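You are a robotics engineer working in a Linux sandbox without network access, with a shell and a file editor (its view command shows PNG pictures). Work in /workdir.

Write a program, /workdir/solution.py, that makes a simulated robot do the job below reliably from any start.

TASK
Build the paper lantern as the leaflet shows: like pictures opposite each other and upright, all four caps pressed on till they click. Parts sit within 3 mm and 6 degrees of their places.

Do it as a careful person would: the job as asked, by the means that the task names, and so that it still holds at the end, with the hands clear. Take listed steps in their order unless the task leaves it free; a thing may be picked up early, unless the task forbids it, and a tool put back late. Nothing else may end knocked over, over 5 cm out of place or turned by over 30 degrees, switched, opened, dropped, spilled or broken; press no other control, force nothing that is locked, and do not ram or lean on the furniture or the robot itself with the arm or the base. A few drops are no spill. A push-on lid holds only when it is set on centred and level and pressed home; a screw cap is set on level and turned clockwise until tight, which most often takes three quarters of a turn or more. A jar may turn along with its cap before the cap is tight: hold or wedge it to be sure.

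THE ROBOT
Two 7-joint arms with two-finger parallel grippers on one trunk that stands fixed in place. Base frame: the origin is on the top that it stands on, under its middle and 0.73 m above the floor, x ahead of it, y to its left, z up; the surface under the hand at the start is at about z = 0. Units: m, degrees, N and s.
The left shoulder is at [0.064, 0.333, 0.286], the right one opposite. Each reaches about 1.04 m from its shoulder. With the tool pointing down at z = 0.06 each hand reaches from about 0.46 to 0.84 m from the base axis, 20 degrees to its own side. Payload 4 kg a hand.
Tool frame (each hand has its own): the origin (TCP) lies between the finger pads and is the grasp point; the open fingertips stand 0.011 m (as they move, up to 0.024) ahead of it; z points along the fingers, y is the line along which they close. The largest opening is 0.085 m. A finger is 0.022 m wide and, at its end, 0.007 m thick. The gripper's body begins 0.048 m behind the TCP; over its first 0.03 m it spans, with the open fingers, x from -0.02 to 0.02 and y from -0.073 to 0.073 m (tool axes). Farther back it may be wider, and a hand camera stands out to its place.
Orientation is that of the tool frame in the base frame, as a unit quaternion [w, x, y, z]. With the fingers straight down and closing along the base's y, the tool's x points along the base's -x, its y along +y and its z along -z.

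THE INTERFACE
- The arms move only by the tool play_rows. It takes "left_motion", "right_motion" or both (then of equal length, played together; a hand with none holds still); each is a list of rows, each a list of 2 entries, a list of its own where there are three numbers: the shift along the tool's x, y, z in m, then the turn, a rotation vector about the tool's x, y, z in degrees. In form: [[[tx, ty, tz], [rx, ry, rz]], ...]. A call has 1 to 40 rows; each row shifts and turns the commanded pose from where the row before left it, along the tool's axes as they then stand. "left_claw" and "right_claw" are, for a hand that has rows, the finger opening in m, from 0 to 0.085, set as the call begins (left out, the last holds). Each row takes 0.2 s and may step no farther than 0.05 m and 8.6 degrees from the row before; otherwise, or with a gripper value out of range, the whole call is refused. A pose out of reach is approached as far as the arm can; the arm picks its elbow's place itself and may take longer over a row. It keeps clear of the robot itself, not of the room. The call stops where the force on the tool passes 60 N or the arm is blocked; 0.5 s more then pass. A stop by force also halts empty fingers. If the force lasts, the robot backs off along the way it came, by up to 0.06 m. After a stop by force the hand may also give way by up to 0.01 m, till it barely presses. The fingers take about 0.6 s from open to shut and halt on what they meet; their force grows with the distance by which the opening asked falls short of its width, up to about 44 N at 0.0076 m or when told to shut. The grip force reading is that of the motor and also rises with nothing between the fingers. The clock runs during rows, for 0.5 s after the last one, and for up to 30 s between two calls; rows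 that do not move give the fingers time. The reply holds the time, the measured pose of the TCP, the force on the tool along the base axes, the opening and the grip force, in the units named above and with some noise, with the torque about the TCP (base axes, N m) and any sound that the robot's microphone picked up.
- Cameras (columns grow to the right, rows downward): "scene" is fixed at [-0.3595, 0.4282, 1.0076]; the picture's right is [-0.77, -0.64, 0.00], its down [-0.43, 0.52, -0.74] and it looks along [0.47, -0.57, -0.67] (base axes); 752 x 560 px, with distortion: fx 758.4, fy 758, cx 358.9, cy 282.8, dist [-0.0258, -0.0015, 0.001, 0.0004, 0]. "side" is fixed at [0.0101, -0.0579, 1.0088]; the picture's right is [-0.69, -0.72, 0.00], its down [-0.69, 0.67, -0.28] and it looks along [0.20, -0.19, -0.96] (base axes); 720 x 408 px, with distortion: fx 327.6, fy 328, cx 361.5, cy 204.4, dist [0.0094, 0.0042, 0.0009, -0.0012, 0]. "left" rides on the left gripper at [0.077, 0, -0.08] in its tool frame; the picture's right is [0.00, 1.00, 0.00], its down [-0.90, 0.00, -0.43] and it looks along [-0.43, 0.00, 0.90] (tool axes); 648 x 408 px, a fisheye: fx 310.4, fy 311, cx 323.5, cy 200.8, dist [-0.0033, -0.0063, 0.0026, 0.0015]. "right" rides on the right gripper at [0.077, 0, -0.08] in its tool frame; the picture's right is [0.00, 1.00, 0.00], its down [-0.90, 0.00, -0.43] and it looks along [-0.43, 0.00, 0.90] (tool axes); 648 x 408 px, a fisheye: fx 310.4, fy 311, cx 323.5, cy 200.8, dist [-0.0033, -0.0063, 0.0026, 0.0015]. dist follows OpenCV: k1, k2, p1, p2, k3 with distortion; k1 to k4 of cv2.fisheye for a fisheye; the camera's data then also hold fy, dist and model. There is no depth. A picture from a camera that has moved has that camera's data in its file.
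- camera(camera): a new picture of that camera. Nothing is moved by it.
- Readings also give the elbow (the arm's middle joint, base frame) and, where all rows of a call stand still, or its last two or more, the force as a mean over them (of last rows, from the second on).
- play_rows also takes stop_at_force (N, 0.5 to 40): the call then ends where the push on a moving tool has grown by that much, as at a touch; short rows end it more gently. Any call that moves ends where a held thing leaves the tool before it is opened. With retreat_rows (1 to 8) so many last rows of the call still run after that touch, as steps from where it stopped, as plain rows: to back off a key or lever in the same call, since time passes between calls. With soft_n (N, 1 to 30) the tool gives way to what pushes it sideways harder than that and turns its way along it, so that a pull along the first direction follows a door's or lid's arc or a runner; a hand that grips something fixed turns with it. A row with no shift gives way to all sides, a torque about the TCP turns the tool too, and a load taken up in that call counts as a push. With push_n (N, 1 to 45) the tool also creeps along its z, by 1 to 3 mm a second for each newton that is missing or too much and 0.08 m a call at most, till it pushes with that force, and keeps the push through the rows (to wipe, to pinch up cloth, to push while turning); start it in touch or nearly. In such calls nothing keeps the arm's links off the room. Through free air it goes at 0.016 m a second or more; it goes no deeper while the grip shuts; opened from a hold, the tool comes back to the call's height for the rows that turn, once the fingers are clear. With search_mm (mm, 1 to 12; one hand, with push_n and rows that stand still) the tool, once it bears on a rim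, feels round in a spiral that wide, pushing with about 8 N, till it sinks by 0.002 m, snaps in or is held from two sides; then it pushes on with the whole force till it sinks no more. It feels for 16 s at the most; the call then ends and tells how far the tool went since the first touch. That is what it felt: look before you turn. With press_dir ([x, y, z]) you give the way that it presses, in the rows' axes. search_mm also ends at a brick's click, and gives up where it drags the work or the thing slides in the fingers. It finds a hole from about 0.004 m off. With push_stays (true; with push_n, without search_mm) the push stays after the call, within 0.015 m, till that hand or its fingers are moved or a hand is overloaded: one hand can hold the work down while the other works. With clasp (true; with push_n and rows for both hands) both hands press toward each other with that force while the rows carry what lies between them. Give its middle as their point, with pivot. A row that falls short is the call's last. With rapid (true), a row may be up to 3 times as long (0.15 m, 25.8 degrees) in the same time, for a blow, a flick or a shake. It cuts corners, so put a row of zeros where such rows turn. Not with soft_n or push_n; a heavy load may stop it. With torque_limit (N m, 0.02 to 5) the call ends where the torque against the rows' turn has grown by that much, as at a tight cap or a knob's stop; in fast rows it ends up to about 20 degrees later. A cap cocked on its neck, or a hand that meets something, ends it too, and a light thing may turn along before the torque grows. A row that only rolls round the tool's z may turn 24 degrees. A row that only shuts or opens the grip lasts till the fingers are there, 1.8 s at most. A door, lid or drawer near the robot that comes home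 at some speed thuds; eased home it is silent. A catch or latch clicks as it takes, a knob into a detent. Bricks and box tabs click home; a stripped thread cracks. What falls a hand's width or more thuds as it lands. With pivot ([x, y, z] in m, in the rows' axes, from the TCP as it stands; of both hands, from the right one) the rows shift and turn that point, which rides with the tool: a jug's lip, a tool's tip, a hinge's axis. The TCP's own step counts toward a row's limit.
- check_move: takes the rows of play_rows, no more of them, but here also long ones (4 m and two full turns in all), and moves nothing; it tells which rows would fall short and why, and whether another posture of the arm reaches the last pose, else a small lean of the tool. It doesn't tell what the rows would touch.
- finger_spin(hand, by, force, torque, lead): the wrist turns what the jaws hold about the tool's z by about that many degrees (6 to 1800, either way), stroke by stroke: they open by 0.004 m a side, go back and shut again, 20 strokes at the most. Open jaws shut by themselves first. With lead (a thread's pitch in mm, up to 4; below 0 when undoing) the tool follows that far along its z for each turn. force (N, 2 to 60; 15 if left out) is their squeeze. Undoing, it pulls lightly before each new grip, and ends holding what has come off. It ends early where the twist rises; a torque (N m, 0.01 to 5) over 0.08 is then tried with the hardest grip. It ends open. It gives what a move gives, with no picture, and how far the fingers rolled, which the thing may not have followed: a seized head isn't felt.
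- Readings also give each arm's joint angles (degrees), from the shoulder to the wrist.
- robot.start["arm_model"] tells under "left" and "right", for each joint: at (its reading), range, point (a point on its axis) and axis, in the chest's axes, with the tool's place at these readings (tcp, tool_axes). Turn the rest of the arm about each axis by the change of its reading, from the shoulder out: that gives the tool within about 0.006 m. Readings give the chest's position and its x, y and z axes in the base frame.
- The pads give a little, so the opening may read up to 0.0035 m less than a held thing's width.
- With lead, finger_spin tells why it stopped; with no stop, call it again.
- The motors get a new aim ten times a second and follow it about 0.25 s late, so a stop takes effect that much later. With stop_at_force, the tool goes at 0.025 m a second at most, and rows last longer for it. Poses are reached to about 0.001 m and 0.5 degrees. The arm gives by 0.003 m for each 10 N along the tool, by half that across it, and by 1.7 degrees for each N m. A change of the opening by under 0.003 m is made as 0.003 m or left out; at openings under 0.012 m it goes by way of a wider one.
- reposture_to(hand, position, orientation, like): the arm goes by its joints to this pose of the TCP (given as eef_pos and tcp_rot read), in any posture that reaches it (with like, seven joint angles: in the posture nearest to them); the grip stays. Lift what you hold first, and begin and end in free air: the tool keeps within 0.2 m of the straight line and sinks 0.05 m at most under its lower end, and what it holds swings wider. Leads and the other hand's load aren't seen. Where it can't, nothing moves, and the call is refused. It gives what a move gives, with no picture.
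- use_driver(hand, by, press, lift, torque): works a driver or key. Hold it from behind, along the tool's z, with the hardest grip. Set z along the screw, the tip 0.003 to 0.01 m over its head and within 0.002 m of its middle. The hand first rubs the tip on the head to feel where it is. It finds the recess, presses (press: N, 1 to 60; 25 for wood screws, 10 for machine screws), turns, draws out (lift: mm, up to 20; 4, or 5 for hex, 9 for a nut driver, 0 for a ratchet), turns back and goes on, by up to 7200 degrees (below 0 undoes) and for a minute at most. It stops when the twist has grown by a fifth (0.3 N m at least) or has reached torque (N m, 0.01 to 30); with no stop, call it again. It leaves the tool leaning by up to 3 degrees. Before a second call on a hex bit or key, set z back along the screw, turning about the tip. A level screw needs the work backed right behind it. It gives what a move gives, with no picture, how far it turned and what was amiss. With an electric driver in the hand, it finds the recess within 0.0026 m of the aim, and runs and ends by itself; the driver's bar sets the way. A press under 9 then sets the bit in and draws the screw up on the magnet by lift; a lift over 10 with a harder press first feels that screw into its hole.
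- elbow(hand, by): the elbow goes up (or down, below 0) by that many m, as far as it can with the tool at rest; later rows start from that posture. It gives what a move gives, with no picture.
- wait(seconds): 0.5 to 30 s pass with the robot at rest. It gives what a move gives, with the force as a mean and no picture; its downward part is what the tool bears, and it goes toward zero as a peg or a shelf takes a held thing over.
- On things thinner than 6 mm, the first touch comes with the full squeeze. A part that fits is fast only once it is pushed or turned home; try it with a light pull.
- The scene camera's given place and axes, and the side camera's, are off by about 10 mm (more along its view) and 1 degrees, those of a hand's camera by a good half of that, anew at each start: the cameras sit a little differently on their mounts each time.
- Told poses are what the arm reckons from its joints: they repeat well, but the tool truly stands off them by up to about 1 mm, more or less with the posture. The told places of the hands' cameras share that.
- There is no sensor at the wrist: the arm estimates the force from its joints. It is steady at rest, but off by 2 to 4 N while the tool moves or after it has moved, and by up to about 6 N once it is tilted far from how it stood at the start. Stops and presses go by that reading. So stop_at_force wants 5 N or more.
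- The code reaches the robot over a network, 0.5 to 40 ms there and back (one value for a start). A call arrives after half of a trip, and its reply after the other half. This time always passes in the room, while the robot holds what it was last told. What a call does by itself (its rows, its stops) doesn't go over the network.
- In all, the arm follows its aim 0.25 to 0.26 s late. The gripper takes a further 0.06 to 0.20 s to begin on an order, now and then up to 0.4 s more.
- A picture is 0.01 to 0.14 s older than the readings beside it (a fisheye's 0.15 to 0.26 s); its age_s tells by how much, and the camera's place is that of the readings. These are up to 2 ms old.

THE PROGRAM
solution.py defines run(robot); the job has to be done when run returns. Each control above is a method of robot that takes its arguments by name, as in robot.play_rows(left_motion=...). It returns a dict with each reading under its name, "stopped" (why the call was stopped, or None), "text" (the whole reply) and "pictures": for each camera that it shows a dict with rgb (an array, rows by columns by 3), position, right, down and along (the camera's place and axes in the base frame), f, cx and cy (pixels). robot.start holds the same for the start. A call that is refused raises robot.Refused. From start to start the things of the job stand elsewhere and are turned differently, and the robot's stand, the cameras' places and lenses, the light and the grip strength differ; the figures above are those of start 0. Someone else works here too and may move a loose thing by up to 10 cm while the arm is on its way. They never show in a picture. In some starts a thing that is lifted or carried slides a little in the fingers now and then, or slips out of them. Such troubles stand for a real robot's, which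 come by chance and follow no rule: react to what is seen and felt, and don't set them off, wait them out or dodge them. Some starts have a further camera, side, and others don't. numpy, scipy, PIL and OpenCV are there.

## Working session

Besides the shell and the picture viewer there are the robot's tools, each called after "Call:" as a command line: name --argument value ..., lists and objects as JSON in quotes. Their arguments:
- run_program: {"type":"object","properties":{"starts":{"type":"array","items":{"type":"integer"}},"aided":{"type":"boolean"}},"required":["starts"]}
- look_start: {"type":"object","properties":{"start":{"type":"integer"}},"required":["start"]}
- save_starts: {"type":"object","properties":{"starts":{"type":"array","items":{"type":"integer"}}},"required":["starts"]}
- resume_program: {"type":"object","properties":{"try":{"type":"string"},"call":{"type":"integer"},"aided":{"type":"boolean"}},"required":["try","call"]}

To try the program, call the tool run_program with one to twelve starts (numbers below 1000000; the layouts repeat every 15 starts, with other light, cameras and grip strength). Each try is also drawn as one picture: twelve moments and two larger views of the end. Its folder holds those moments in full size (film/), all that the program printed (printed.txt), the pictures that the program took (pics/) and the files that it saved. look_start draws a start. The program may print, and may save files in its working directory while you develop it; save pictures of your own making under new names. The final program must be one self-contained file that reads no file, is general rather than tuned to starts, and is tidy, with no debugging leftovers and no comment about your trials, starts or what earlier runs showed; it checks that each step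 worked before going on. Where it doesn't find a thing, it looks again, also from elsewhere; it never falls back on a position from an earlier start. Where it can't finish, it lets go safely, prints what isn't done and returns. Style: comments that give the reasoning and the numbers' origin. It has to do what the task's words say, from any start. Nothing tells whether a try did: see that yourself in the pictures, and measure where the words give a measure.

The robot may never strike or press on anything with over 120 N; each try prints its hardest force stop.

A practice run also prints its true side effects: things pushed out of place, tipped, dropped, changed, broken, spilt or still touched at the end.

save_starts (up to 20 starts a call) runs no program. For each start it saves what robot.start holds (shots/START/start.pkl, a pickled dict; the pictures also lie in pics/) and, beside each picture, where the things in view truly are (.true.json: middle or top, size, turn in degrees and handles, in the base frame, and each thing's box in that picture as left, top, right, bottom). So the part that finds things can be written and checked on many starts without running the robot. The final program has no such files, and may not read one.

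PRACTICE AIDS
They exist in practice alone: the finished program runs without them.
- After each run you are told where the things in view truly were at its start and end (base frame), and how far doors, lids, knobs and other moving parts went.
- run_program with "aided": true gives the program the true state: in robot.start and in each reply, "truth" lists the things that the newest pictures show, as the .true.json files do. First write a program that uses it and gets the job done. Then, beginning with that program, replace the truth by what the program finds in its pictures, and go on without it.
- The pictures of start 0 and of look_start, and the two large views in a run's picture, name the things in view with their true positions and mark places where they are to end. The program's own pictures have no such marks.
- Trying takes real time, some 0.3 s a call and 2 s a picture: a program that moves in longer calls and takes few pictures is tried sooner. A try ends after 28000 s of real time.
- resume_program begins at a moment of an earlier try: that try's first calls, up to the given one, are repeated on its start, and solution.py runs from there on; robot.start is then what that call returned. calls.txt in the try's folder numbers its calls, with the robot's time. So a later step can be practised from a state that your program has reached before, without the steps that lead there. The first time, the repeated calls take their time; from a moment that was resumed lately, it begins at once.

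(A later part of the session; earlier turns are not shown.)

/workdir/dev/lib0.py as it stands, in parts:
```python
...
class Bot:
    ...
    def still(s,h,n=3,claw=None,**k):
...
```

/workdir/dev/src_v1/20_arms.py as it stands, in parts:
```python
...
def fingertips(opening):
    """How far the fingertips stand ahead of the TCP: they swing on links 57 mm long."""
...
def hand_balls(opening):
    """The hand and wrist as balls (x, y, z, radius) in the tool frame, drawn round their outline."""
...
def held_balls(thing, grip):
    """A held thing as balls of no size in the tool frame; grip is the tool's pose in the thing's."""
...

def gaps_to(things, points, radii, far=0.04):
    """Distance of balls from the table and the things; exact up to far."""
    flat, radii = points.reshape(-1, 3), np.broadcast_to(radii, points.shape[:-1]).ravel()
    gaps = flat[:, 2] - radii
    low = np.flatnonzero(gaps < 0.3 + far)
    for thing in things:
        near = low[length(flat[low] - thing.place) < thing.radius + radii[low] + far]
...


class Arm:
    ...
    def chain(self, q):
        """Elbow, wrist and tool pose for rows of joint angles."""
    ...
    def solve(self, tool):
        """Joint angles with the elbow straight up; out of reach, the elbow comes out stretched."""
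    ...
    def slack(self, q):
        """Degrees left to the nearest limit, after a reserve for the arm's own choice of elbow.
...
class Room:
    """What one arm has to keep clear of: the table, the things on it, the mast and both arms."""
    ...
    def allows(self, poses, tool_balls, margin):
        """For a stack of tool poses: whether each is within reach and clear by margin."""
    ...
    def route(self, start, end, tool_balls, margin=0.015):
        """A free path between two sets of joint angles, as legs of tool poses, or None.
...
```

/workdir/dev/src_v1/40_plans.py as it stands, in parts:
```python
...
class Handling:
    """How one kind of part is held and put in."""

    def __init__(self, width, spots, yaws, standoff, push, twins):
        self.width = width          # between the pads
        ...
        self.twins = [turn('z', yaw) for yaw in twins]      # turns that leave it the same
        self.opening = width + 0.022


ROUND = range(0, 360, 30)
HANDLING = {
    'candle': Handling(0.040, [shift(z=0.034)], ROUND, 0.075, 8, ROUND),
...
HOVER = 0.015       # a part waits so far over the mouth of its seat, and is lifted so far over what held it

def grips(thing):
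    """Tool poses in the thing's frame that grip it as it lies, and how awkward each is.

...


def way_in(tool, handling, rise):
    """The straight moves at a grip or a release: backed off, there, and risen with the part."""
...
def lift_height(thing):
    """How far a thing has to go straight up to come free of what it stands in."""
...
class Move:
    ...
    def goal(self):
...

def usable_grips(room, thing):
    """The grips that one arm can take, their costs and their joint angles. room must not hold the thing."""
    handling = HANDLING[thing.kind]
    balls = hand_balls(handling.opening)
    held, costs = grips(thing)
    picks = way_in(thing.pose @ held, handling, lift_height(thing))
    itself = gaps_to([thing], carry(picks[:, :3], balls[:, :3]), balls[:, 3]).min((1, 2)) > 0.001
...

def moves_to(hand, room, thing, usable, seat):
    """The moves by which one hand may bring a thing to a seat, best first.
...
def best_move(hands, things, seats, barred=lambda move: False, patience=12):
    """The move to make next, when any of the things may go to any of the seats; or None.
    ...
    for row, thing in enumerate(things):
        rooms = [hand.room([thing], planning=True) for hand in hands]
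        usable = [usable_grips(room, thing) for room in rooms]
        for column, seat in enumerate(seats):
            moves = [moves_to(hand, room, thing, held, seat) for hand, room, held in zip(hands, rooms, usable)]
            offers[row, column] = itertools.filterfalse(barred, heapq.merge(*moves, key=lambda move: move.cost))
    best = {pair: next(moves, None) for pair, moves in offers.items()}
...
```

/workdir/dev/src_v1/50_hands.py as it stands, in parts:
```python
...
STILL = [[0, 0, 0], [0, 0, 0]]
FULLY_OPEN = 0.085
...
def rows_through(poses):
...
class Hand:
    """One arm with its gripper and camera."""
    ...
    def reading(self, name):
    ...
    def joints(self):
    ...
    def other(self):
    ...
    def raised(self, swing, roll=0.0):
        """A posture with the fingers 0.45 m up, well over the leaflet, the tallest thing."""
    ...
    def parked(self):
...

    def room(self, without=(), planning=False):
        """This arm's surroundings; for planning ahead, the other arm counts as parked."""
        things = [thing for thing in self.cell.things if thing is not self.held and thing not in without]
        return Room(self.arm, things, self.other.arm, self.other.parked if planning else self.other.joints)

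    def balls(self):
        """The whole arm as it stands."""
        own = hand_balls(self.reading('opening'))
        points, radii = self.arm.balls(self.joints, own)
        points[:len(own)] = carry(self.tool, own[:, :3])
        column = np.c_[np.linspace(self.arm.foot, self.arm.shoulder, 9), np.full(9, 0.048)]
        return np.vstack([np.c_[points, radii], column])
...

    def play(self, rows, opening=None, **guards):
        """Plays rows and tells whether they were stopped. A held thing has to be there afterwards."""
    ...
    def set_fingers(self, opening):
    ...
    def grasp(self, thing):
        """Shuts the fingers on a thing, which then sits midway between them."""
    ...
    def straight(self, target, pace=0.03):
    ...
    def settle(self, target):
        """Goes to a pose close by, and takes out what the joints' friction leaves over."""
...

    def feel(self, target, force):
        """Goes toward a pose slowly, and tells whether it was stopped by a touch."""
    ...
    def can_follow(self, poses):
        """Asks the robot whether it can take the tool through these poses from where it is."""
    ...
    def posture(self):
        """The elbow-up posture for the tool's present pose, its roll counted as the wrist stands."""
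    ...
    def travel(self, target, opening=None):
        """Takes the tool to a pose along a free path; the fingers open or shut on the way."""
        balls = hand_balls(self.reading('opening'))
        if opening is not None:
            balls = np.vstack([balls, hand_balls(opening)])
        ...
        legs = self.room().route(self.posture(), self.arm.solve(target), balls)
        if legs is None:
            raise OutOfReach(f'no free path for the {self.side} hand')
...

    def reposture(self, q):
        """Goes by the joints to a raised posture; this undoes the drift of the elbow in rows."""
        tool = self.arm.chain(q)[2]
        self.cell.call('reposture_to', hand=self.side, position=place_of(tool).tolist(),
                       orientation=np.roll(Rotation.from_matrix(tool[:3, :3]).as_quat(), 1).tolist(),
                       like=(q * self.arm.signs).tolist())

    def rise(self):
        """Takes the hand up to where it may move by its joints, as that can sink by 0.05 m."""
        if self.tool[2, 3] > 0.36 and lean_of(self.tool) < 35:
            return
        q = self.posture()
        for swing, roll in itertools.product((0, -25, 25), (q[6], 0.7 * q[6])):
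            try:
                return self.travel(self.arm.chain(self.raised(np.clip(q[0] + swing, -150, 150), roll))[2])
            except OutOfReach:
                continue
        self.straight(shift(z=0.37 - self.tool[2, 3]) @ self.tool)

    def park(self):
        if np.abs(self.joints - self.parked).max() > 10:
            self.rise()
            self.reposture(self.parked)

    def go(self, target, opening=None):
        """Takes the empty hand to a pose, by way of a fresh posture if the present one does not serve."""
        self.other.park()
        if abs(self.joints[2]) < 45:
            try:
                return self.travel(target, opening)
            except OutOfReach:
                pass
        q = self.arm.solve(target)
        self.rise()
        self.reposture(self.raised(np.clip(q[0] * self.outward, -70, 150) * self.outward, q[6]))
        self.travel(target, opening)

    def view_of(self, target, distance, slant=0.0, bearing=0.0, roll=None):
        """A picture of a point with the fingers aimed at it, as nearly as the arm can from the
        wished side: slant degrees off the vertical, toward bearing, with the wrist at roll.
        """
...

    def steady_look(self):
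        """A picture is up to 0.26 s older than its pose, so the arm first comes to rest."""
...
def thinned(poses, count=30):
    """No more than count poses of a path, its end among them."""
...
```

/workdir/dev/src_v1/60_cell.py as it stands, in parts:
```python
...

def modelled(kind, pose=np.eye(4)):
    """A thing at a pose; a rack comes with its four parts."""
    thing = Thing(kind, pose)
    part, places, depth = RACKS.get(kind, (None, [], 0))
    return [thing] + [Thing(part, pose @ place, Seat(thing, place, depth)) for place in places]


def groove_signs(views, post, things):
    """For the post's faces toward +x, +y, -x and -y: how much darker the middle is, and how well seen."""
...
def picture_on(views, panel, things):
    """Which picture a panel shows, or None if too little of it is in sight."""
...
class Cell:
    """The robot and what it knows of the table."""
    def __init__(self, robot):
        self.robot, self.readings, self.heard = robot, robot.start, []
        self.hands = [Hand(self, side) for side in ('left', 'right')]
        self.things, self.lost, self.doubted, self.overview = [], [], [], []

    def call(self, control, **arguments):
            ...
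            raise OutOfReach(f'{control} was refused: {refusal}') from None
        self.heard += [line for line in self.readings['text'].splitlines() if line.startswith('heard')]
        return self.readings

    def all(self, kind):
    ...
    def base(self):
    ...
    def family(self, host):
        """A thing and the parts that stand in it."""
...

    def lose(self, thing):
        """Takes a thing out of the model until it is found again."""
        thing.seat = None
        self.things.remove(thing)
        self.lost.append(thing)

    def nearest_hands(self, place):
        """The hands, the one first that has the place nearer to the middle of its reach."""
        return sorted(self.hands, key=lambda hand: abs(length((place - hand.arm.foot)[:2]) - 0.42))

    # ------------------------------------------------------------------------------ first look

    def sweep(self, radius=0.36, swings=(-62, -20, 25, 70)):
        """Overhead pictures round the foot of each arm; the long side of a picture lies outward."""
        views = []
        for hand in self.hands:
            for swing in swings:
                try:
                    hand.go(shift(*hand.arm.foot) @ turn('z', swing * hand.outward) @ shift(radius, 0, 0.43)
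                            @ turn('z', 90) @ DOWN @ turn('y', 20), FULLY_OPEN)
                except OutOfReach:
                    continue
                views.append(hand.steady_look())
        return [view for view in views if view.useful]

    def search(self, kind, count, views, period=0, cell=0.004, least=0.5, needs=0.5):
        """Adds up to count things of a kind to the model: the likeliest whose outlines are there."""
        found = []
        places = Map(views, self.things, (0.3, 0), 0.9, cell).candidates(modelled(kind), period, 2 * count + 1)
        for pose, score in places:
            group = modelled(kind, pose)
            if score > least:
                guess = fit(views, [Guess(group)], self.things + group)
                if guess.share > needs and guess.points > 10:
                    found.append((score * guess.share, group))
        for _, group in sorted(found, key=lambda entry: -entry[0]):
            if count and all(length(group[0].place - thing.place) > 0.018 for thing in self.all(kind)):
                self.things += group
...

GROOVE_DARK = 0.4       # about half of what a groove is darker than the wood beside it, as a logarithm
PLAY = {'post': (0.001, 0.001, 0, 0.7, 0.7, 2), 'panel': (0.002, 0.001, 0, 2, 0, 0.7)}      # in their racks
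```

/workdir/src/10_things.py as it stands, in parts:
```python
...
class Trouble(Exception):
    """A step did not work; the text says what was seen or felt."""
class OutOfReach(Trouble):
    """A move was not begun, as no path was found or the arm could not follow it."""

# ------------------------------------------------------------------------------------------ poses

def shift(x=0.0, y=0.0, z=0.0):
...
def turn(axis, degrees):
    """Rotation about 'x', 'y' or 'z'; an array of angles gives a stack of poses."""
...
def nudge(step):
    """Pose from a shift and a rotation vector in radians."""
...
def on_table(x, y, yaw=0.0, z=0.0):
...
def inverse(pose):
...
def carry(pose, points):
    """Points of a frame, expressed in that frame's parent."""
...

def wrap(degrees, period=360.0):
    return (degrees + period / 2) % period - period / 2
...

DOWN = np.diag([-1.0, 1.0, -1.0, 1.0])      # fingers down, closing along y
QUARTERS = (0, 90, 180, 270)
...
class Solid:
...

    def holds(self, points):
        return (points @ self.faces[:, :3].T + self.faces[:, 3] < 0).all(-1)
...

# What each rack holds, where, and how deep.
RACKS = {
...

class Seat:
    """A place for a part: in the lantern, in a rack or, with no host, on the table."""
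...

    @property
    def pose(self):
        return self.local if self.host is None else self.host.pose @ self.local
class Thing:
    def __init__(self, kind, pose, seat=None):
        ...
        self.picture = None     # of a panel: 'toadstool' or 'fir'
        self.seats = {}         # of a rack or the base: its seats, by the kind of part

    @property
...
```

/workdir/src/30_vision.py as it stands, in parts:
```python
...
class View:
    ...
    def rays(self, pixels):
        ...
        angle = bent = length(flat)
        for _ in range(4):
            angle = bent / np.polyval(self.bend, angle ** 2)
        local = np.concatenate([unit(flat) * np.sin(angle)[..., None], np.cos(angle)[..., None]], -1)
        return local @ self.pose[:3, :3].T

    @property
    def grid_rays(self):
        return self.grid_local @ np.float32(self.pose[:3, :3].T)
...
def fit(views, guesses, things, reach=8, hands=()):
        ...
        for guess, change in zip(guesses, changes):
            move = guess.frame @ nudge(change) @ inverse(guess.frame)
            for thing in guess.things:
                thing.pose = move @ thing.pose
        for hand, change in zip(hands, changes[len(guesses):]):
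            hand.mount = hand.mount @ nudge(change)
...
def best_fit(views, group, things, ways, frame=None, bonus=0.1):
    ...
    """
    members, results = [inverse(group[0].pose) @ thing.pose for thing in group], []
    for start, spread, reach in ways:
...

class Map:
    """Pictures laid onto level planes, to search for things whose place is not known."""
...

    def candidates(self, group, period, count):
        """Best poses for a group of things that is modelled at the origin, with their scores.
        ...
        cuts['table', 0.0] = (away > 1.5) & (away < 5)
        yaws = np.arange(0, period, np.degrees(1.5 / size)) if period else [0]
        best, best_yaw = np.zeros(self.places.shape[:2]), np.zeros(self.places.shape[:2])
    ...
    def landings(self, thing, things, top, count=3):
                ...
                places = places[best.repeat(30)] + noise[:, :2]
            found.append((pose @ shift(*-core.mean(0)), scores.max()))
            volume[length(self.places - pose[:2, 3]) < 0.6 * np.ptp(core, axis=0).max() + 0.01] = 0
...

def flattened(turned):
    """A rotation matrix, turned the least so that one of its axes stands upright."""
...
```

```bash
cd /workdir && python - <<'EOF'
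def sub(path, old, new, count=1):
    s=open(path).read()
    assert s.count(old)>=1,(path,old[:60])
    open(path,'w').write(s.replace(old,new,count))
def between(path,a,b,new):
    s=open(path).read(); i=s.index(a); j=s.index(b,i) if b else len(s)
    open(path,'w').write(s[:i]+new+s[j:])

p='src/10_things.py'
between(p,"# What each rack holds","class Seat:",'''# For each host and kind of part: where the parts stand in it, and how far they slide down into it.
# A post's grooves face its own +x and +y, and so its two neighbours in the lantern.
SEATS = {
    'post rack': {'post': ([shift(x, 0, 0.010) for x in (-0.075, -0.025, 0.025, 0.075)], TENON)},
    'panel rack': {'panel': ([shift(0, y, 0.006) for y in (-0.0675, -0.0225, 0.0225, 0.0675)], 0.022)},
    'base': {
        'candle': ([shift(z=BASE_TOP - RECESS)], RECESS),
        'post': ([turn('z', a) @ shift(-CORNER, -CORNER, BASE_TOP - TENON) for a in QUARTERS], TENON),
        'panel': ([turn('z', a) @ shift(0, -CORNER, BASE_TOP) for a in QUARTERS], CROWN_SEAT - BASE_TOP),
        'crown': ([shift(z=CROWN_SEAT)], PIN),
        'cap': ([shift(x, y, CROWN_SEAT + CROWN_THICK) for x, y in CORNERS], PIN - CROWN_THICK),
    },
}
PERIODS = {'leaflet': 360, 'panel rack': 180, 'post rack': 180, 'base': 90, 'crown': 90, 'paper box': 180}


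''')
sub(p,'''        self.seats = {}         # of a rack or the base: its seats, by the kind of part
''','''        self.seats = {part: [Seat(self, place, entry) for place in places]
                      for part, (places, entry) in SEATS.get(kind, {}).items()}
''')
sub(p,'''def wrap(degrees''','''def near(first, second, distance, angle):
    return np.less(apart(first, second), (distance, angle)).all()


def wrap(degrees''')
sub(p,'''    @property
    def pale(self):''','''    def laid_flat(self, pose):
        """The pose nearest to this one in which it rests on the table."""
        corners = np.vstack([solid.points for solid in self.solids])
        middle, flat = (corners.min(0) + corners.max(0)) / 2, np.eye(4)
        flat[:3, :3] = flattened(pose[:3, :3])
        flat = shift(*carry(pose, [middle])[0]) @ flat @ shift(*-middle)
        return shift(z=-carry(flat, corners)[:, 2].min()) @ flat

    @property
    def pale(self):''')
s=open('src/30_vision.py').read(); i=s.index('def flattened('); fl=s[i:]; open('src/30_vision.py','w').write(s[:i])
sub(p,"DOWN = np.diag",fl+"DOWN = np.diag")

p='src/40_plans.py'
sub(p,'''def usable_grips(room, thing):
    """The grips that one arm can take, their costs and their joint angles. room must not hold the thing."""
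    handling = HANDLING[thing.kind]
    balls = hand_balls(handling.opening)
    held, costs = grips(thing)
''','''def usable_grips(hand, room, thing):
    """The grips that a hand can take, their costs and their joint angles. room must not hold the thing."""
    handling = HANDLING[thing.kind]
    if hand.held is thing:
        return hand.grip[None], np.zeros(1), room.arm.solve(way_in(hand.tool[None], handling, 0)[:, 2:])
    balls = hand_balls(handling.opening)
    held, costs = grips(thing)
''')
sub(p,'''        rooms = [hand.room([thing], planning=True) for hand in hands]
        usable = [usable_grips(room, thing) for room in rooms]
        for column, seat in enumerate(seats):
            moves = [moves_to(hand, room, thing, held, seat) for hand, room, held in zip(hands, rooms, usable)]
''','''        able = [hand for hand in hands if hand.held is thing] or hands
        rooms = [hand.room([thing], planning=True) for hand in able]
        usable = [usable_grips(hand, room, thing) for hand, room in zip(able, rooms)]
        for column, seat in enumerate(seats):
            moves = [moves_to(hand, room, thing, held, seat) for hand, room, held in zip(able, rooms, usable)]
''')

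p='src/50_hands.py'
between(p,"    def room(self, without=()","    def balls(self):",'''    def room(self, without=(), planning=False):
        """This arm's surroundings; for planning ahead, the other arm counts as parked."""
        things = [thing for thing in self.cell.things if thing is not self.held and thing not in without]
        return Room(self.arm, things, self.other.arm, self.other.parked if planning else self.other.joints)

    def tool_balls(self, opening=None):
        """The hand with what it holds, its fingers both as they stand and at another opening."""
        balls = [hand_balls(gap) for gap in (self.reading('opening'), opening) if gap is not None]
        return np.vstack(balls + ([] if self.held is None else [held_balls(self.held, self.grip)]))

''')
between(p,"    def play(self, rows","    def holds(",'''    def command(self, control, **arguments):
        """Makes a call that moves this hand and tells whether it was stopped. A held thing has to be there still."""
        stopped = self.cell.call(control, **arguments)['stopped'] or ''
        if self.held is not None:
            self.held.pose = self.tool @ inverse(self.grip)
            if 'left the tool' in stopped or not self.holds(self.held):
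                thing, self.held = self.held, None
                self.cell.lose(thing)
                raise Trouble(f'the {thing.kind} slipped out of the {self.side} hand')
        return bool(stopped)

    def play(self, rows, opening=None, **guards):
        """Plays rows and tells whether they were stopped."""
        claw = {} if opening is None else {f'{self.side}_claw': float(np.clip(opening, 0, FULLY_OPEN))}
        return any(self.command('play_rows', **{f'{self.side}_motion': rows[first:first + 40]}, **claw, **guards)
                   for first in range(0, len(rows), 40))

''')
between(p,"        for _ in range(4):\n            distance, angle","    def feel(",'''        for _ in range(4):
            if not near(self.tool, target, 0.00035, 0.25):
                self.straight(target, 0.015)
        if not near(self.tool, target, 0.002, 1.5):
            raise OutOfReach(f'the {self.side} hand does not come to its place')

''')
between(p,"        balls = hand_balls(self.reading('opening'))\n        if opening is not None","        if legs is None",'''        legs = self.room().route(self.posture(), self.arm.solve(target), self.tool_balls(opening))
''')
between(p,"    def reposture(self, q):","    def steady_look(",'''    def reposture(self, q):
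        """Goes by the joints to a raised posture; this undoes the drift of the elbow in rows.

        The tool may leave the straight line by 0.2 m only, so a long swing is made in parts.
        """
        self.rise()
        start = self.raised(*self.posture()[[0, 6]])
        for stop in np.linspace(start, q, int(abs(q[0] - start[0]) // 75) + 2)[1:]:
            tool = self.arm.chain(stop)[2]
            self.command('reposture_to', hand=self.side, position=place_of(tool).tolist(),
                         orientation=np.roll(Rotation.from_matrix(tool[:3, :3]).as_quat(), 1).tolist(),
                         like=(stop * self.arm.signs).tolist())

    def rise(self):
        """Takes the hand up to where it may move by its joints, as that can sink by 0.05 m."""
        if carry(self.tool, self.tool_balls()[:, :3])[:, 2].min() > 0.33 and lean_of(self.tool) < 35:
            return
        q = self.posture()
        for swing, roll in itertools.product((0, -25, 25), (q[6], 0.7 * q[6])):
            try:
                return self.travel(self.arm.chain(self.raised(np.clip(q[0] + swing, -150, 150), roll))[2])
            except OutOfReach:
                continue
        self.straight(shift(z=max(0.03, 0.37 - self.tool[2, 3])) @ self.tool)

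    def park(self):
        if np.abs(self.joints - self.parked).max() > 10:
            try:
                self.reposture(self.parked)
            except OutOfReach:
                self.travel(self.arm.chain(self.parked)[2])

    def go(self, target, opening=None):
        """Takes the tool to a pose, by way of a fresh posture if the present one does not serve."""
        self.other.park()
        if self.held is not None or abs(self.joints[2]) < 45:
            try:
                return self.travel(target, opening)
            except OutOfReach:
                pass
        q = self.arm.solve(target)
        self.reposture(self.raised(np.clip(q[0] * self.outward, -70, 150) * self.outward, q[6]))
        self.travel(target, opening)

    def aim_at(self, target, distance, opening, slant=0.0, bearing=0.0, roll=None):
        """Aims the fingers at a point, as nearly as the arm can from the wished side: slant degrees
        off the vertical, toward bearing, with the wrist at roll. Tells whether it got there.
        """
        grid = np.array([(s, b, r, d) for s in (0, 12, 24, 36, 48) for b in (ROUND if s else [0])
                         for r in ROUND for d in (distance, 1.4 * distance)], float)
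        back = np.tile(np.eye(4), (len(grid), 1, 1))
        back[:, 2, 3] = -grid[:, 3]
        poses = shift(*target) @ turn('z', grid[:, 1]) @ turn('y', grid[:, 0]) @ turn('z', grid[:, 2]) @ DOWN @ back
        q = self.arm.solve(poses)
        wished = (turn('z', bearing) @ turn('y', slant))[:3, 2]
        costs = np.degrees(np.arccos(np.clip(-poses[:, :3, 2] @ wished, -1, 1))) + 12 * (grid[:, 3] > distance)
        costs += 0.03 * np.abs(q[:, 6] - self.joints[6]) if roll is None else 0.4 * np.abs(q[:, 6] - roll)
        costs += np.maximum(0, 10 - self.arm.slack(q))
        poses = poses[np.argsort(costs)]
        for pose in poses[self.room(planning=True).allows(poses, self.tool_balls(opening), 0.02)][:6]:
            try:
                self.go(pose, opening)
                return True
            except OutOfReach:
                continue
        return False

    def view_of(self, target, distance, slant=0.0, bearing=0.0, roll=None):
        """A picture of a point, or None."""
        if self.aim_at(target, distance, FULLY_OPEN if self.held is None else None, slant, bearing, roll):
            return self.steady_look()
        return None

''')

p='src/60_cell.py'
between(p,"def modelled(","def groove_signs(",'''def modelled(kind, pose=np.eye(4)):
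    """A thing at a pose; a rack comes with its four parts."""
    thing = Thing(kind, pose)
    return [thing] + [Thing(part, seat.pose, seat) for part, seats in thing.seats.items() for seat in seats
                      if kind != 'base']


''')
sub(p,'''        self.robot, self.readings, self.heard = robot, robot.start, []
        self.hands = [Hand(self, side) for side in ('left', 'right')]
        self.things, self.lost, self.doubted, self.overview = [], [], [], []
''','''        self.robot, self.readings = robot, robot.start
        self.hands = [Hand(self, side) for side in ('left', 'right')]
        self.things = []
        self.lost = []          # groups of things that are not where they were
        self.spots = []         # places of the table that were seen bare
        self.clicks = 0         # how many have been heard
''')
sub(p,'''        self.heard += [line for line in self.readings['text'].splitlines() if line.startswith('heard')]
''','''        self.clicks += any(line.startswith('heard') and ('snap' in line or 'click' in line)
                           for line in self.readings['text'].splitlines())
''')
between(p,"    def lose(self","    def nearest_hands(",'''    def lose(self, thing):
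        """Takes a thing, with what stands in it, out of the model until it is found again."""
        group, thing.seat = self.family(thing), None
        self.things = [other for other in self.things if other not in group]
        self.lost.append(group)

    def seat_of(self, part):
        """The seat that a part stands in; where it stands askew, one that only tells how far to lift it."""
        for seat in (seat for host in self.things for seat in host.seats.get(part.kind, ())):
            x, y, z = part.place - place_of(seat.pose)
            if np.hypot(x, y) < 0.008 and -0.005 < z < seat.entry and part.pose[2, 2] > 0.9:
                if any(near(seat.pose @ twin, part.pose, 0.003, 5) for twin in twins_of(part)):
                    return seat
                return Seat(seat.host, inverse(seat.host.pose) @ part.pose, seat.entry)
        return None

    def spare_seats(self, part):
        """Where a part can be set down outside the lantern: in its rack, or on the table."""
        others, handling = [thing for thing in self.things if thing is not part], HANDLING[part.kind]
        for rack in self.all(part.kind + ' rack'):
            for seat in rack.seats[part.kind]:
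                if all(length(thing.place - place_of(seat.pose)) > 0.01 for thing in self.things):
                    yield from (Seat(rack, seat.local @ turn('z', yaw), seat.entry)
                                for yaw in (QUARTERS if part.kind == 'post' else [0]))
        for rest in handling.rests:
            rest = part.laid_flat(rest)
            rest[:2, 3] -= carry(rest, part.core()).mean(0)[:2]
            taken = []
            for spot in self.spots:
                room = gaps_to(others, np.array([(*spot, 0.025)]), 0, far=0.15, table=False)[0]
                if len(taken) < 5 and room > length(carry(rest, part.skin())[:, :2]).max() + 0.025 and all(
                        length(spot - other) > 0.1 for other in taken):
                    taken.append(spot)
                    yield from (Seat(None, on_table(*spot, yaw) @ rest, 0.004)
                                for yaw in (QUARTERS if rest[2, 2] < 0.5 else [0]))

''')
between(p,"    def nearest_hands(","    # ------------------------------------------------------------------------------ first look",'''    def look_round(self, place, distance, bearings, slant=36):
        """Pictures of a place from several sides, by the free hand that has it best within reach."""
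        hands = sorted(self.hands, key=lambda hand: abs(length((place - hand.arm.foot)[:2]) - 0.42)
                       + (hand.held is not None))
        views = (next(filter(None, (hand.view_of(place, distance, slant, bearing) for hand in hands)), None)
                 for bearing in bearings)
        return list(filter(None, views))

''')
between(p,"    def search(self, kind","GROOVE_DARK = 0.4",'''    def search(self, kind, count, views):
        """Adds up to count things of a kind to the model: the likeliest whose outlines are there."""
        found, large = [], kind in PERIODS
        cell = max(0.004, round(Thing(kind, np.eye(4)).radius / 0.1) * 0.002 + 0.004 * large)
        places = Map(views, self.things, (0.3, 0), 0.9, cell).candidates(modelled(kind), 2 * count + 1)
        for pose, score in places:
            group = modelled(kind, pose)
            if score > 0.5:
                guess = fit(views, [Guess(group)], self.things + group)
                filled = filling(views, group, self.things + group)[0]
                if guess.share > (0.25 if large else 0.5) and guess.points > 10:
                    found.append((score * guess.share ** 0.5 * filled ** 3, group))
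        for _, group in sorted(found, key=lambda entry: -entry[0]):
            if count and all(length(group[0].place - thing.place) > 0.018 for thing in self.all(kind)):
                self.things += group
                count -= 1

    def survey(self):
        """Finds everything. Large things come first: they calibrate the cameras for the small ones."""
        for hand in self.hands:
            hand.rise()
        for hand in sorted(self.hands, key=lambda hand: -hand.tool[1, 3] * hand.outward):
            hand.park()
        wanted = {'leaflet': 1, 'panel rack': 1, 'post rack': 1, 'base': 1, 'crown': 1, 'candle': 1, 'cap': 4}
        views = []
        for sweep in SWEEPS:
            views += self.sweep(*sweep)
            for kind in PERIODS:
                if not self.all(kind):
                    self.search(kind, 1, views)
            if all(self.all(kind) for kind in ('leaflet', 'panel rack', 'post rack', 'base')):
                if self.hands[0].doubt > 0.005:
                    self.calibrate(views)
                for kind in ('candle', 'cap'):
                    self.search(kind, wanted[kind] - len(self.all(kind)), views)
            missing = [kind for kind, count in wanted.items() if len(self.all(kind)) < count]
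            if not missing:
                self.spots = Map(views, [], (0.4, 0), 0.6, 0.02).bare_spots()
                return
        raise Trouble('not found: ' + ', '.join(missing))

    def calibrate(self, overview):
        """Finds how the cameras really sit on the hands.

        Rolling the wrist swings a mount's error round while the things stay put, which tells the
        two apart; two distances tell a shift of the camera from a tilt.
        """
        flat = [Guess([thing]) for thing in self.all('base') + self.all('crown')]
        racks = [Guess(self.family(rack)) for rack in self.all('post rack') + self.all('panel rack')]
        fit(overview, flat + racks, self.things, 10, self.hands)
        for hand in self.hands[::-1]:
            target = self.base.place + (0, 0, BASE_TOP)
            views = [hand.view_of(target, distance, roll=roll) for distance, roll in
                     ((0.27, 130), (0.13, 135), (0.13, 45), (0.13, -45), (0.13, -135), (0.27, -50))]
            overview += filter(None, views)
            for reach in (12, 5):
                fit([view for view in overview if view.hand is hand], flat, self.things, reach, [hand])
            hand.doubt = 0.003
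        fit(overview, flat + racks, self.things, 6)

    def inspect(self, kind):
        """Looks at a rack from its sides until all of its parts are known."""
        rack, views = self.all(kind + ' rack')[0], []
        for side in (45, 225, 135, 315, 0, 180) if kind == 'post' else (90, 270, 60, 240, 120, 300):
            views += self.look_round(rack.place + (0, 0, 0.11), 0.14, [yaw_of(rack.pose) + side], 30)
            if not self.verify(views, rack):
                self.find(self.lost[-1], [])
                views = []
            if len(views) > 1:
                fit(views, [Guess([rack])] + [Guess([part], PLAY[kind], part.pose) for part in self.all(kind)],
                    self.things)
                if all([self.read(views, part) for part in self.all(kind)]):
                    return
        raise Trouble(f'could not tell the {kind}s apart')

    def read(self, views, part):
        """Reads which way round a post stands, or what a panel shows. Tells whether that is certain."""
        if part.kind == 'post':
            signs, weights = groove_signs(views, part, self.things)
            votes = np.clip(signs / GROOVE_DARK - 1, -1, 1) * weights / (weights + 5)
            scores = votes + np.roll(votes, -1)
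            certain = np.diff(np.sort(scores))[-1] > 0.5
            part.pose = part.pose @ turn('z', 90 * scores.argmax() * certain)
            return certain
        if part.kind == 'panel':
            picture = picture_on(views, part, self.things)
            part.picture = picture or part.picture
            return picture is not None
        return True

    # ----------------------------------------------------------------------------- second looks

    def verify(self, views, thing):
        """Corrects a thing by pictures, and tells whether it is still there; if not, it is lost.

        What the pictures show too little of is left as it is.
        """
        group, before = self.family(thing), thing.pose
        if filling(views, group, self.things)[1] < 400:
            return True
        if thing.host is None:
            score = best_fit(views, group, self.things, [(before, STEADY, 5), (before, FLAT, 12)])
        else:
            ways = [(before, PLAY[thing.kind] if thing.host is not self.base else FIXED, 4), (before, ASKEW, 10)]
            score = best_fit(views, group, self.things, ways, before, bonus=0.2)
            if thing.kind == 'post' and not any(other.host is self.base for other in self.all('panel')):
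                self.read(views, thing)
            if thing.pose is not before:
                thing.seat = self.seat_of(thing)
        if score < (0.4 if thing.host is None else 0.3):
            self.lose(thing)
        return thing in self.things

    def review(self, place):
        """Looks again at the things round a place, and finds those that are lost."""
        views = self.look_round(place * (1, 1, 0) + (0, 0, 0.05), 0.22, (180, 60, 300))
        held = [hand.held for hand in self.hands]
        for thing in sorted(self.things, key=lambda thing: thing.host is not None):
            if (thing.kind in HANDLING or thing.seats) and thing in self.things and thing not in held:
                if length((thing.place - place)[:2]) < 0.25:
                    self.verify(views, thing)
        for group in sorted(self.lost, key=lambda group: -group[0].radius):
            self.find(group, views)

    def find(self, group, views):
        """Looks for a lost thing: round its last place first, then over the whole table."""
        thing, last = group[0], group[0].pose
        for sweep in (None, *SWEEPS):
            views = views + self.sweep(*sweep) if sweep else views
            masked = [other for other in self.things
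                      if other.pale == thing.pale or other.kind == 'leaflet' or thing.seats]
            area = Map(views, masked, (0.3, 0), 0.9, 0.006) if sweep else Map(views, masked, place_of(last), 0.3)
            if thing.seats:
                move_group(group, on_table(0, 0, yaw_of(last) - PERIODS[thing.kind] / 2))
                poses = [pose @ thing.pose for pose, _ in area.candidates(group, 3)]
            else:
                poses = self.seats_under(thing, last) + area.landings(thing, self.things, 0.06 if sweep else 0.22)
            self.things += group
            ranked = sorted(((self.try_at(views, group, pose), thing.pose) for pose in poses), key=lambda pair: -pair[0])
            for score, pose in ranked:
                move_group(group, pose)
                if score > 0.25 and self.confirm(group):
                    self.lost.remove(group)
                    return
            self.things = [other for other in self.things if other not in group]
            move_group(group, last)
        raise Stuck(f'the {thing.kind} is nowhere to be seen')

    def seats_under(self, part, last):
        """The poses in which a part would stand had it dropped straight into a seat."""
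        return [min((seat.pose @ turn('z', yaw) for yaw in QUARTERS), key=lambda pose: apart(pose, last)[1])
                for host in self.things for seat in host.seats.get(part.kind, ())
                if length((seat.pose - last)[:2, 3]) < 0.015 and all(other.seat is not seat for other in self.things)]

    def try_at(self, views, group, pose):
        """Fits a thing near a pose, resting on the table if it can be, and either end first. Gives its agreement."""
        thing, results = group[0], []
        middle = shift(*np.vstack([solid.points for solid in thing.solids[:1]]).mean(0))
        flips = [np.eye(4)] + [middle @ turn('x', 180) @ inverse(middle)] * (thing.kind in ('post', 'candle', 'cap'))
        for start in pose @ np.array(flips):
            ways = [(thing.laid_flat(start), FLAT, 12), (start, FREE, 12)]
            results.append((best_fit(views, group, self.things, ways[:1] if thing.seats else ways), thing.pose))
        score, pose = max(results, key=lambda result: result[0])
        move_group(group, pose)
        return score

    def confirm(self, group):
        """Takes close pictures of a thing that seems to be found, and tells whether it is that thing."""
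        thing = group[0]
        across = np.degrees(np.arctan2(thing.pose[1, 2], thing.pose[0, 2])) + 90
        views = self.look_round(thing.middle, 0.15, across + np.array([0, 180, 90]))
        if self.try_at(views, group, thing.pose) < 0.45:
            return False
        for bearing in (45, 225, 135, 315):
            if not self.read(views, thing):
                views += self.look_round(thing.middle, 0.12, [across + bearing], 48)
        thing.seat = self.seat_of(thing)
        return True


SWEEPS = [(0.36, (-62, -20, 25, 70)), (0.5, (-40, 0, 45, 90)), (0.27, (-70, -35, 5, 50, 110))]     # radius, swings
FIXED = (0,) * 6
ASKEW = (0.002, 0.002, 0.006, 3, 3, 3)      # a part that did not go home
''')
sub(p,"def sweep(self, radius=0.36, swings=(-62, -20, 25, 70)):","def sweep(self, radius, swings):")
sub(p,"@ turn('z', 90) @ DOWN @ turn('y', 20), FULLY_OPEN)","@ turn('z', 90) @ DOWN @ turn('y', 20), FULLY_OPEN if hand.held is None else None)")

p='src/10_things.py'
sub(p,'''# ------------------------------------------------------------------------------------------ poses''','''class Stuck(Exception):
    """The job cannot be finished; the text says why."""


# ------------------------------------------------------------------------------------------ poses''')
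s=open(p).read().rstrip('\n')+'''


def move_group(group, pose):
    """Moves things together, so that the first comes to a pose."""
    move = pose @ inverse(group[0].pose)
    for thing in group:
        thing.pose = move @ thing.pose


'''
open(p,'w').write(s)

p='src/30_vision.py'
between(p,"    members, results = [inverse","class Map:",'''    results = []
    for start, spread, reach in ways:
        move_group(group, start)
        guess = fit(views, [Guess(group, spread, frame)], things, reach)
        results.append((agreement(views, guess, things), group[0].pose))
        if results[0][0] + bonus > 0.9:
            break
    score, pose = max(results, key=lambda result: result[0] + bonus * (result is results[0]))
    move_group(group, pose)
    return score


''')
sub(p,'''            move = guess.frame @ nudge(change) @ inverse(guess.frame)
            for thing in guess.things:
                thing.pose = move @ thing.pose
''','''            move_group(guess.things, guess.frame @ nudge(change) @ inverse(guess.local))
''')
sub(p,"def candidates(self, group, period, count):","def candidates(self, group, count):")
sub(p,"yaws = np.arange(0, period, np.degrees(1.5 / size)) if period else [0]","yaws = np.arange(0, PERIODS.get(group[0].kind, 1), np.degrees(1.5 / size))")
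sub(p,"found.append((pose @ shift(*-core.mean(0)), scores.max()))","found.append(pose @ shift(*-core.mean(0)))")
sub(p,'''    def candidates(self, group''','''    def bare_spots(self):
        """Places with only table within 0.07 m, those nearest to the middle of the map first."""
        size = 2 * round(0.07 / self.cell) + 1
        spots = self.places[cv2.blur(self.layer('table', 0.0), (size, size)) > 0.7]
        return spots[np.argsort(length(spots - self.places.mean((0, 1))))]

    def candidates(self, group''')

p='src/20_arms.py'
sub(p,'''def gaps_to(things, points, radii, far=0.04):
    """Distance of balls from the table and the things; exact up to far."""''','''def gaps_to(things, points, radii, far=0.04, table=True):
    """Distance of balls from the things and the table; exact up to far."""''')
sub(p,'''    gaps = flat[:, 2] - radii
    low = np.flatnonzero(gaps < 0.3 + far)
''','''    low = np.flatnonzero(flat[:, 2] - radii < 0.3 + far)
    gaps = flat[:, 2] - radii if table else np.full(len(flat), far)
''')

p='src/40_plans.py'
sub(p,"def __init__(self, width, spots, yaws, standoff, push, twins):","def __init__(self, width, spots, yaws, standoff, push, twins, rests):")
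sub(p,'''        self.opening = width + 0.022
''','''        self.rests = rests          # attitudes in which it may be set down on the table
        self.opening = width + 0.022
''')
between(p,"HANDLING = {","HOVER =",'''STANDING, LYING = np.eye(4), turn('x', 90)
HANDLING = {
    'candle': Handling(0.040, [shift(z=0.034)], ROUND, 0.075, 8, ROUND, [STANDING, LYING]),
    'post': Handling(0.020, [shift(z=0.123)], QUARTERS, 0.080, 12, [0], [LYING]),
    'panel': Handling(0.005, [shift(x, 0, 0.110) for x in (0, -0.015, 0.015)], (0, 180), 0.075, 12, (0, 180), []),
    'crown': Handling(0.030, [turn('z', a) @ shift(x, 0.061, 0.006) for x in (0, -0.012, 0.012) for a in QUARTERS],
                      (0, 180), 0.075, 12, QUARTERS, [STANDING]),
    'cap': Handling(0.022, [shift(z=0.008)], ROUND, 0.055, 8, ROUND, [STANDING, LYING]),
}
''')
sub(p,'''def grips(thing):''','''def twins_of(part):
    """Turns that leave a part the same; a round one may have any yaw."""
    return turn('z', np.arange(0, 360, 2)) if part.solids[0].round else HANDLING[part.kind].twins


def grips(thing):''')
EOF
cat > src/70_job.py <<'EOF'
# --------------------------------------------------------------------------------------- building

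# The leaflet's steps: the kind of part, its picture, and which of the base's seats for that kind it takes.
STEPS = [('candle', None, [0]), ('post', None, [0, 1, 2, 3]), ('panel', 'toadstool', [0, 2]), ('panel', 'fir', [1, 3]),
         ('crown', None, [0]), ('cap', None, [0, 1, 2, 3])]
# How a part may be off between the pads, which leave it free in their own plane only.
IN_HAND = (0.0007, 0.0003, 0.001, 0.5, 1.2, 0.4)
SLID = (0.004, 0.0003, 0.006, 0.7, 6, 0.5)
# Where a part that catches on the rim is tried next, along the tool's x and y. The camera judges x
# less well, as it looks at the part from that side.
RETRIES = [(0, 0), (0, 0), (0.0015, 0), (-0.0015, 0), (0, 0.0012), (0, -0.0012), (0.003, 0), (-0.003, 0)]
PATIENCE = 30       # mishaps after which the job is given up


class Builder:
    def __init__(self, cell):
        self.cell, self.base = cell, cell.base
        self.barred = []            # hands and tool poses that the arm could not take
        self.clicked = set()        # caps that were heard to click
        self.move = None            # the move under way
        self.aim = None             # the tool pose that it is making for
        self.doubted = None         # a place that has to be looked at before going on
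        self.refused_by = []        # hosts that the part in hand would not go into
        self.misses = 0             # how often in a row a part seemed to be out of its place

    def build(self):
        for _ in range(PATIENCE):
            try:
                self.recover()
                while self.undone():
                    self.advance()
                    if not self.undone():
                        self.check_lantern()
                return
            except Trouble as trouble:
                print('Going on after this:', trouble)
                self.note(trouble)
        raise Stuck('too many things went wrong')

    def undone(self):
        """The steps that are not done, each as a name, its loose parts and its free seats."""
        taken, steps = [thing.seat for thing in self.cell.things], []
        for kind, picture, numbers in STEPS:
            seats = [self.base.seats[kind][number] for number in numbers]
            parts = [part for part in self.cell.all(kind) if part.picture == picture]
            loose, free = [part for part in parts if part.seat not in seats], [seat for seat in seats if seat not in taken]
            if kind == 'cap':
                unpressed = [cap for cap in parts if cap not in loose and cap not in self.clicked]
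                steps += [('press the caps', unpressed, [])] * bool(unpressed)
            if len(parts) - len(loose) < len(seats):
                steps.append((f'put in the {picture or ""} {kind}'.replace('  ', ' ') + 's' * (len(seats) > 1), loose, free))
        return steps

    def advance(self):
        _, parts, seats = self.undone()[0]
        if not seats:
            return self.press(parts[0])
        move = self.move = self.choose(parts, seats)
        if move.hand.held is None:
            self.fetch(move)
        self.deliver(move)
        self.move = None
        self.check_part(move)

    # ------------------------------------------------------------------------------ choosing

    def is_barred(self, move):
        return any(hand is move.hand and near(tool, end @ move.grip, 0.008, 12)
                   for hand, tool in self.barred for end in (move.thing.pose, move.goal))

    def choose(self, parts, seats):
        """The next move: straight into the lantern if there is one, else to where the part can be gripped anew."""
        cell = self.cell
        held = [hand.held for hand in cell.hands if hand.held is not None]
        parts = held or [part for part in parts if part.host is self.base] or parts
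        wanted = self.undone()[0][1]
        direct = parts[0] in wanted and self.base not in self.refused_by
        move = best_move(cell.hands, parts, seats, self.is_barred) if direct else None
        move = move or next((move for part in parts for move in self.ways_down(part)
                             if part not in wanted or self.leads_on(move, seats)), None)
        if move is None and (self.barred or self.refused_by):
            self.barred, self.refused_by = [], []
            raise Trouble(f'every way with the {parts[0].kind} has failed once')
        if move is None:
            raise Stuck(f'neither arm can bring the {parts[0].kind} to its place')
        return move

    def ways_down(self, part):
        """Moves that set a part down outside the lantern."""
        seats = (seat for seat in self.cell.spare_seats(part) if seat.host is None or seat.host not in self.refused_by)
        return filter(None, (best_move(self.cell.hands, [part], [seat], self.is_barred) for seat in seats))

    def leads_on(self, move, seats):
        """Whether a part could go on to one of the seats from where a move leaves it."""
        cell, things, there = self.cell, self.cell.things, Thing(move.thing.kind, move.goal, move.seat)
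        cell.things = [there if thing is move.thing else thing for thing in things]
        onward = best_move(cell.hands, [there], seats, self.is_barred)
        cell.things = things
        return onward is not None

    # ----------------------------------------------------------------------------- one part

    def fetch(self, move):
        cell, hand, thing, handling = self.cell, move.hand, move.thing, HANDLING[move.thing.kind]
        self.aim = thing.pose @ move.grip
        hand.go(self.aim @ shift(z=-handling.standoff), handling.opening)
        views, group = [hand.steady_look()], cell.family(thing.host or thing)
        score = best_fit(views, group, cell.things, [(group[0].pose, STEADY, 5), (group[0].pose, FLAT, 12)])
        if thing.host:
            ways = [(thing.pose, PLAY.get(thing.kind, FIXED), 5)]
            score = min(score, best_fit(views, [thing], cell.things, ways, thing.pose) + 0.15)
        if score < 0.5 / (1 + 0.5 * self.misses):       # a poor picture must not outweigh a second look for ever
            self.misses += 1
            raise Trouble(f'the {thing.kind} is not where it was')
        self.misses, self.aim = 0, thing.pose @ move.grip
        pick, rise = self.aim, lift_height(thing)
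        if not hand.can_follow([pick, shift(z=rise) @ pick]):
            raise OutOfReach(f'the {hand.side} arm cannot take the {thing.kind} that way')
        path = move.path(hand.room([thing]))
        if path is None or not hand.can_follow([pick, *thinned(np.vstack(path)), move.goal @ move.grip]):
            self.aim = move.goal @ move.grip
            raise OutOfReach(f'the {hand.side} arm cannot bring the {thing.kind} to its place that way')
        hand.settle(pick @ shift(z=-handling.standoff + 0.015))
        if hand.feel(pick, 8):
            raise Trouble(f'the fingers met something on their way to the {thing.kind}')
        hand.settle(pick)
        hand.grasp(thing)
        hand.straight(shift(z=rise) @ hand.tool, 0.015)
        self.look_at_held(hand)

    def look_at_held(self, hand, host=None):
        """Corrects how the held part sits in the fingers and, in the same picture, where its host stands."""
        cell, thing, views = self.cell, hand.held, [hand.steady_look()]
        pads = hand.tool @ shift(z=0.011)
        frame = pads @ turn('y', np.degrees(np.arctan2(pads[2, 0], pads[2, 2])))
        slides = [shift(z=-drop) for drop in (0, 0.008, 0.016)]
        slides += [pads @ turn('y', angle) @ inverse(pads) for angle in (-10, 10, -25, 25)]
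        ways = [(thing.pose, IN_HAND, 6)] + [(slide @ thing.pose, SLID, 12) for slide in slides]
        best_fit(views, [thing], cell.things, ways, frame, bonus=0.2)
        hand.grip = inverse(thing.pose) @ hand.tool
        if host is not None:
            ways = [(host.pose, (0.001, 0.001, 0, 0, 0, 0.5), 6), (host.pose, FLAT, 12)]
            if best_fit(views, cell.family(host), cell.things, ways, bonus=0.25) < 0.35 / (1 + self.misses):
                self.misses += 1
                raise Trouble(f'the {host.kind} is not where it was')

    def deliver(self, move):
        hand, thing, handling = move.hand, move.thing, HANDLING[move.thing.kind]
        self.aim, clicks = move.goal @ hand.grip, self.cell.clicks
        hand.go(shift(z=move.seat.entry + HOVER) @ self.aim)
        self.put_in(move)
        hand.held, thing.pose, thing.seat = None, move.goal, move.seat
        self.refused_by, self.misses = [], 0
        hand.set_fingers(handling.width + 0.014)
        hand.straight(hand.tool @ shift(z=-handling.standoff), 0.02)
        if thing.kind == 'cap' and thing.host is self.base and self.cell.clicks > clicks:
            self.clicked.add(thing)

    def put_in(self, move):
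        """Lowers the held part into its seat until it touches. One that stops at the rim is lifted and tried again.

        A cap is let go just above the bead of its pin, and pressed afterwards.
        """
        hand, thing, seat = move.hand, move.thing, move.seat
        end = 0.003 if thing.kind == 'cap' and seat.host is self.base else -0.004
        for offset in RETRIES:
            self.look_at_held(hand, seat.host)
            aside = shift(*hand.tool[:2, :2] @ offset)
            hand.settle(aside @ shift(z=seat.entry + 0.008) @ move.goal @ hand.grip)
            hand.feel(aside @ shift(z=end) @ move.goal @ hand.grip, HANDLING[thing.kind].push)
            if seat.host is None or thing.place[2] - move.goal[2, 3] < min(0.7 * seat.entry, 0.02):
                return
            hand.straight(shift(z=move.goal[2, 3] + seat.entry + HOVER - thing.place[2]) @ hand.tool, 0.015)
        self.refused_by.append(seat.host)
        raise Trouble(f'the {thing.kind} does not go into the {seat.host.kind}')

    def press(self, cap):
        """Presses a cap home with the shut fingertips: in a grip it would ride up between the pads.

        A cap clicks at 14 to 21 N and sinks by 1.3 mm as it does. The arm gives about 0.6 mm for each newton.
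        """
        cell, top = self.cell, cap.place + (0, 0, CAP_HEIGHT)
        hands = sorted(cell.hands, key=lambda hand: length(place_of(hand.tool) - top))
        hand = next((hand for hand in hands if hand.aim_at(top, fingertips(0) + 0.025, 0)), None)
        if hand is None:
            raise Stuck('neither arm can press a cap')
        tool = hand.tool
        edge = np.clip(-0.05 * tool[2, :2], -0.007, 0.007)      # a leaning hand presses with its lower edge
        tool[:3, 3] = top - tool[:3, :3] @ (*edge, fingertips(0))
        hand.play([STILL] * 3, 0)
        hand.settle(shift(z=0.005) @ tool)
        hand.play([STILL] * 3)
        at_rest, clicks, sunk = hand.reading('contact_force')[2], cell.clicks, 0
        while sunk < 0.04 and hand.tool[2, 3] > tool[2, 3] - 0.005:
            aim = tool.copy()
            aim[2, 3], sunk = hand.tool[2, 3] - 0.003, sunk + 0.003
            hand.play(rows_through([hand.tool, aim]) + [STILL] * 2)
            if hand.reading('contact_force')[2] - at_rest > (24 if cell.clicks > clicks else 38):
                break
        hand.straight(shift(z=sunk + 0.03) @ hand.tool, 0.015)
        if cell.clicks == clicks:
            self.doubted = cap.place
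            raise Trouble('a cap did not click')
        self.clicked.add(cap)

    # ------------------------------------------------------------------------------- checks

    def check_part(self, move):
        """Looks at a part that was let go, from above and from its outer side."""
        cell, thing, views = self.cell, move.thing, [move.hand.steady_look()]
        self.doubted = thing.place
        if thing.host is self.base:
            x, y, _ = thing.middle - self.base.place
            outward = np.degrees(np.arctan2(y, x)) if np.hypot(x, y) > 0.02 else 180
            views += filter(None, [move.hand.view_of(thing.middle, 0.15, 36, outward)])
        if not all(cell.verify(views, each) for each in (thing.host, thing) if each is not None):
            raise Trouble(f'the {thing.kind} is not where it was put')
        if move.seat.host is self.base and thing.seat is not move.seat:
            raise Trouble(f'the {thing.kind} does not sit right')
        self.doubted = None

    def check_lantern(self):
        """Looks at the finished lantern from all sides."""
        cell = self.cell
        views = cell.look_round(self.base.place + (0, 0, 0.1), 0.17, yaw_of(self.base.pose) + np.array([45, 225]), 48)
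        for thing in cell.family(self.base):
            if thing in cell.things and not cell.verify(views, thing):
                self.doubted = self.base.place
                raise Trouble(f'the {thing.kind} is missing from the lantern')

    # ------------------------------------------------------------------------------ mishaps

    def note(self, trouble):
        """Learns from a move that failed: a pose is not tried again, or its place is looked at."""
        if self.move is not None and isinstance(trouble, OutOfReach):
            self.barred.append((self.move.hand, self.aim))
        elif self.move is not None:
            self.doubted = self.move.thing.middle

    def recover(self):
        """Takes the hand out of the work the way that it came in, and brings the model up to date."""
        cell, move, self.move = self.cell, self.move, None
        if move is not None:
            hand, handling = move.hand, HANDLING[move.thing.kind]
            if hand.held is None:
                hand.set_fingers(max(hand.reading('opening'), handling.width + 0.014))
            ways_out = [hand.tool @ shift(z=-0.06)] * (hand.held is None) + [shift(z=0.03) @ hand.tool]
            free = hand.room().allows(np.array(ways_out), hand.tool_balls(), 0)
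            if free.any():
                hand.straight(ways_out[free.argmax()], 0.015)
        if self.doubted is not None or cell.lost:
            cell.review(cell.lost[0][0].place if self.doubted is None else self.doubted)
            self.doubted = None

    def put_away(self):
        """Sets down what is still in a hand: in a spare place, or else wherever it touches first."""
        for hand in self.cell.hands:
            try:
                self.refused_by = []
                if hand.held is not None and (move := next(self.ways_down(hand.held), None)):
                    self.deliver(move)
            except Trouble as trouble:
                print('While setting a part down:', trouble)
            if hand.held is not None:
                hand.held = None
                hand.feel(shift(z=-hand.tool[2, 3]) @ hand.tool, 8)
                hand.set_fingers(hand.reading('opening') + 0.014)
                hand.straight(hand.tool @ shift(z=-0.06))


def run(robot):
    cell, builder = Cell(robot), None
    try:
        cell.survey()
        cell.inspect('post')
        cell.inspect('panel')
        builder = Builder(cell)
        builder.build()
        print('The lantern is built.')
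    except (Trouble, Stuck) as reason:
        print('Cannot finish:', reason)
        print('Not done:', ', '.join(step[0] for step in builder.undone()) if builder else 'all steps')
    try:
        if builder:
            builder.put_away()
        for hand in cell.hands:
            hand.park()
    except Trouble as trouble:
        print('The hands could not be taken clear:', trouble)
EOF
dev/build.sh && python -c "import solution" && python -m pyflakes solution.py 2>&1 | head; awk 'length>120' solution.py | cut -c1-80
```

```text
python3.13: No module named pyflakes
            ranked = sorted(((self.try_at(views, group, pose), thing.pose) for p
            loose, free = [part for part in parts if part.seat not in seats], [s
                steps.append((f'put in the {picture or ""} {kind}'.replace('  ',
```

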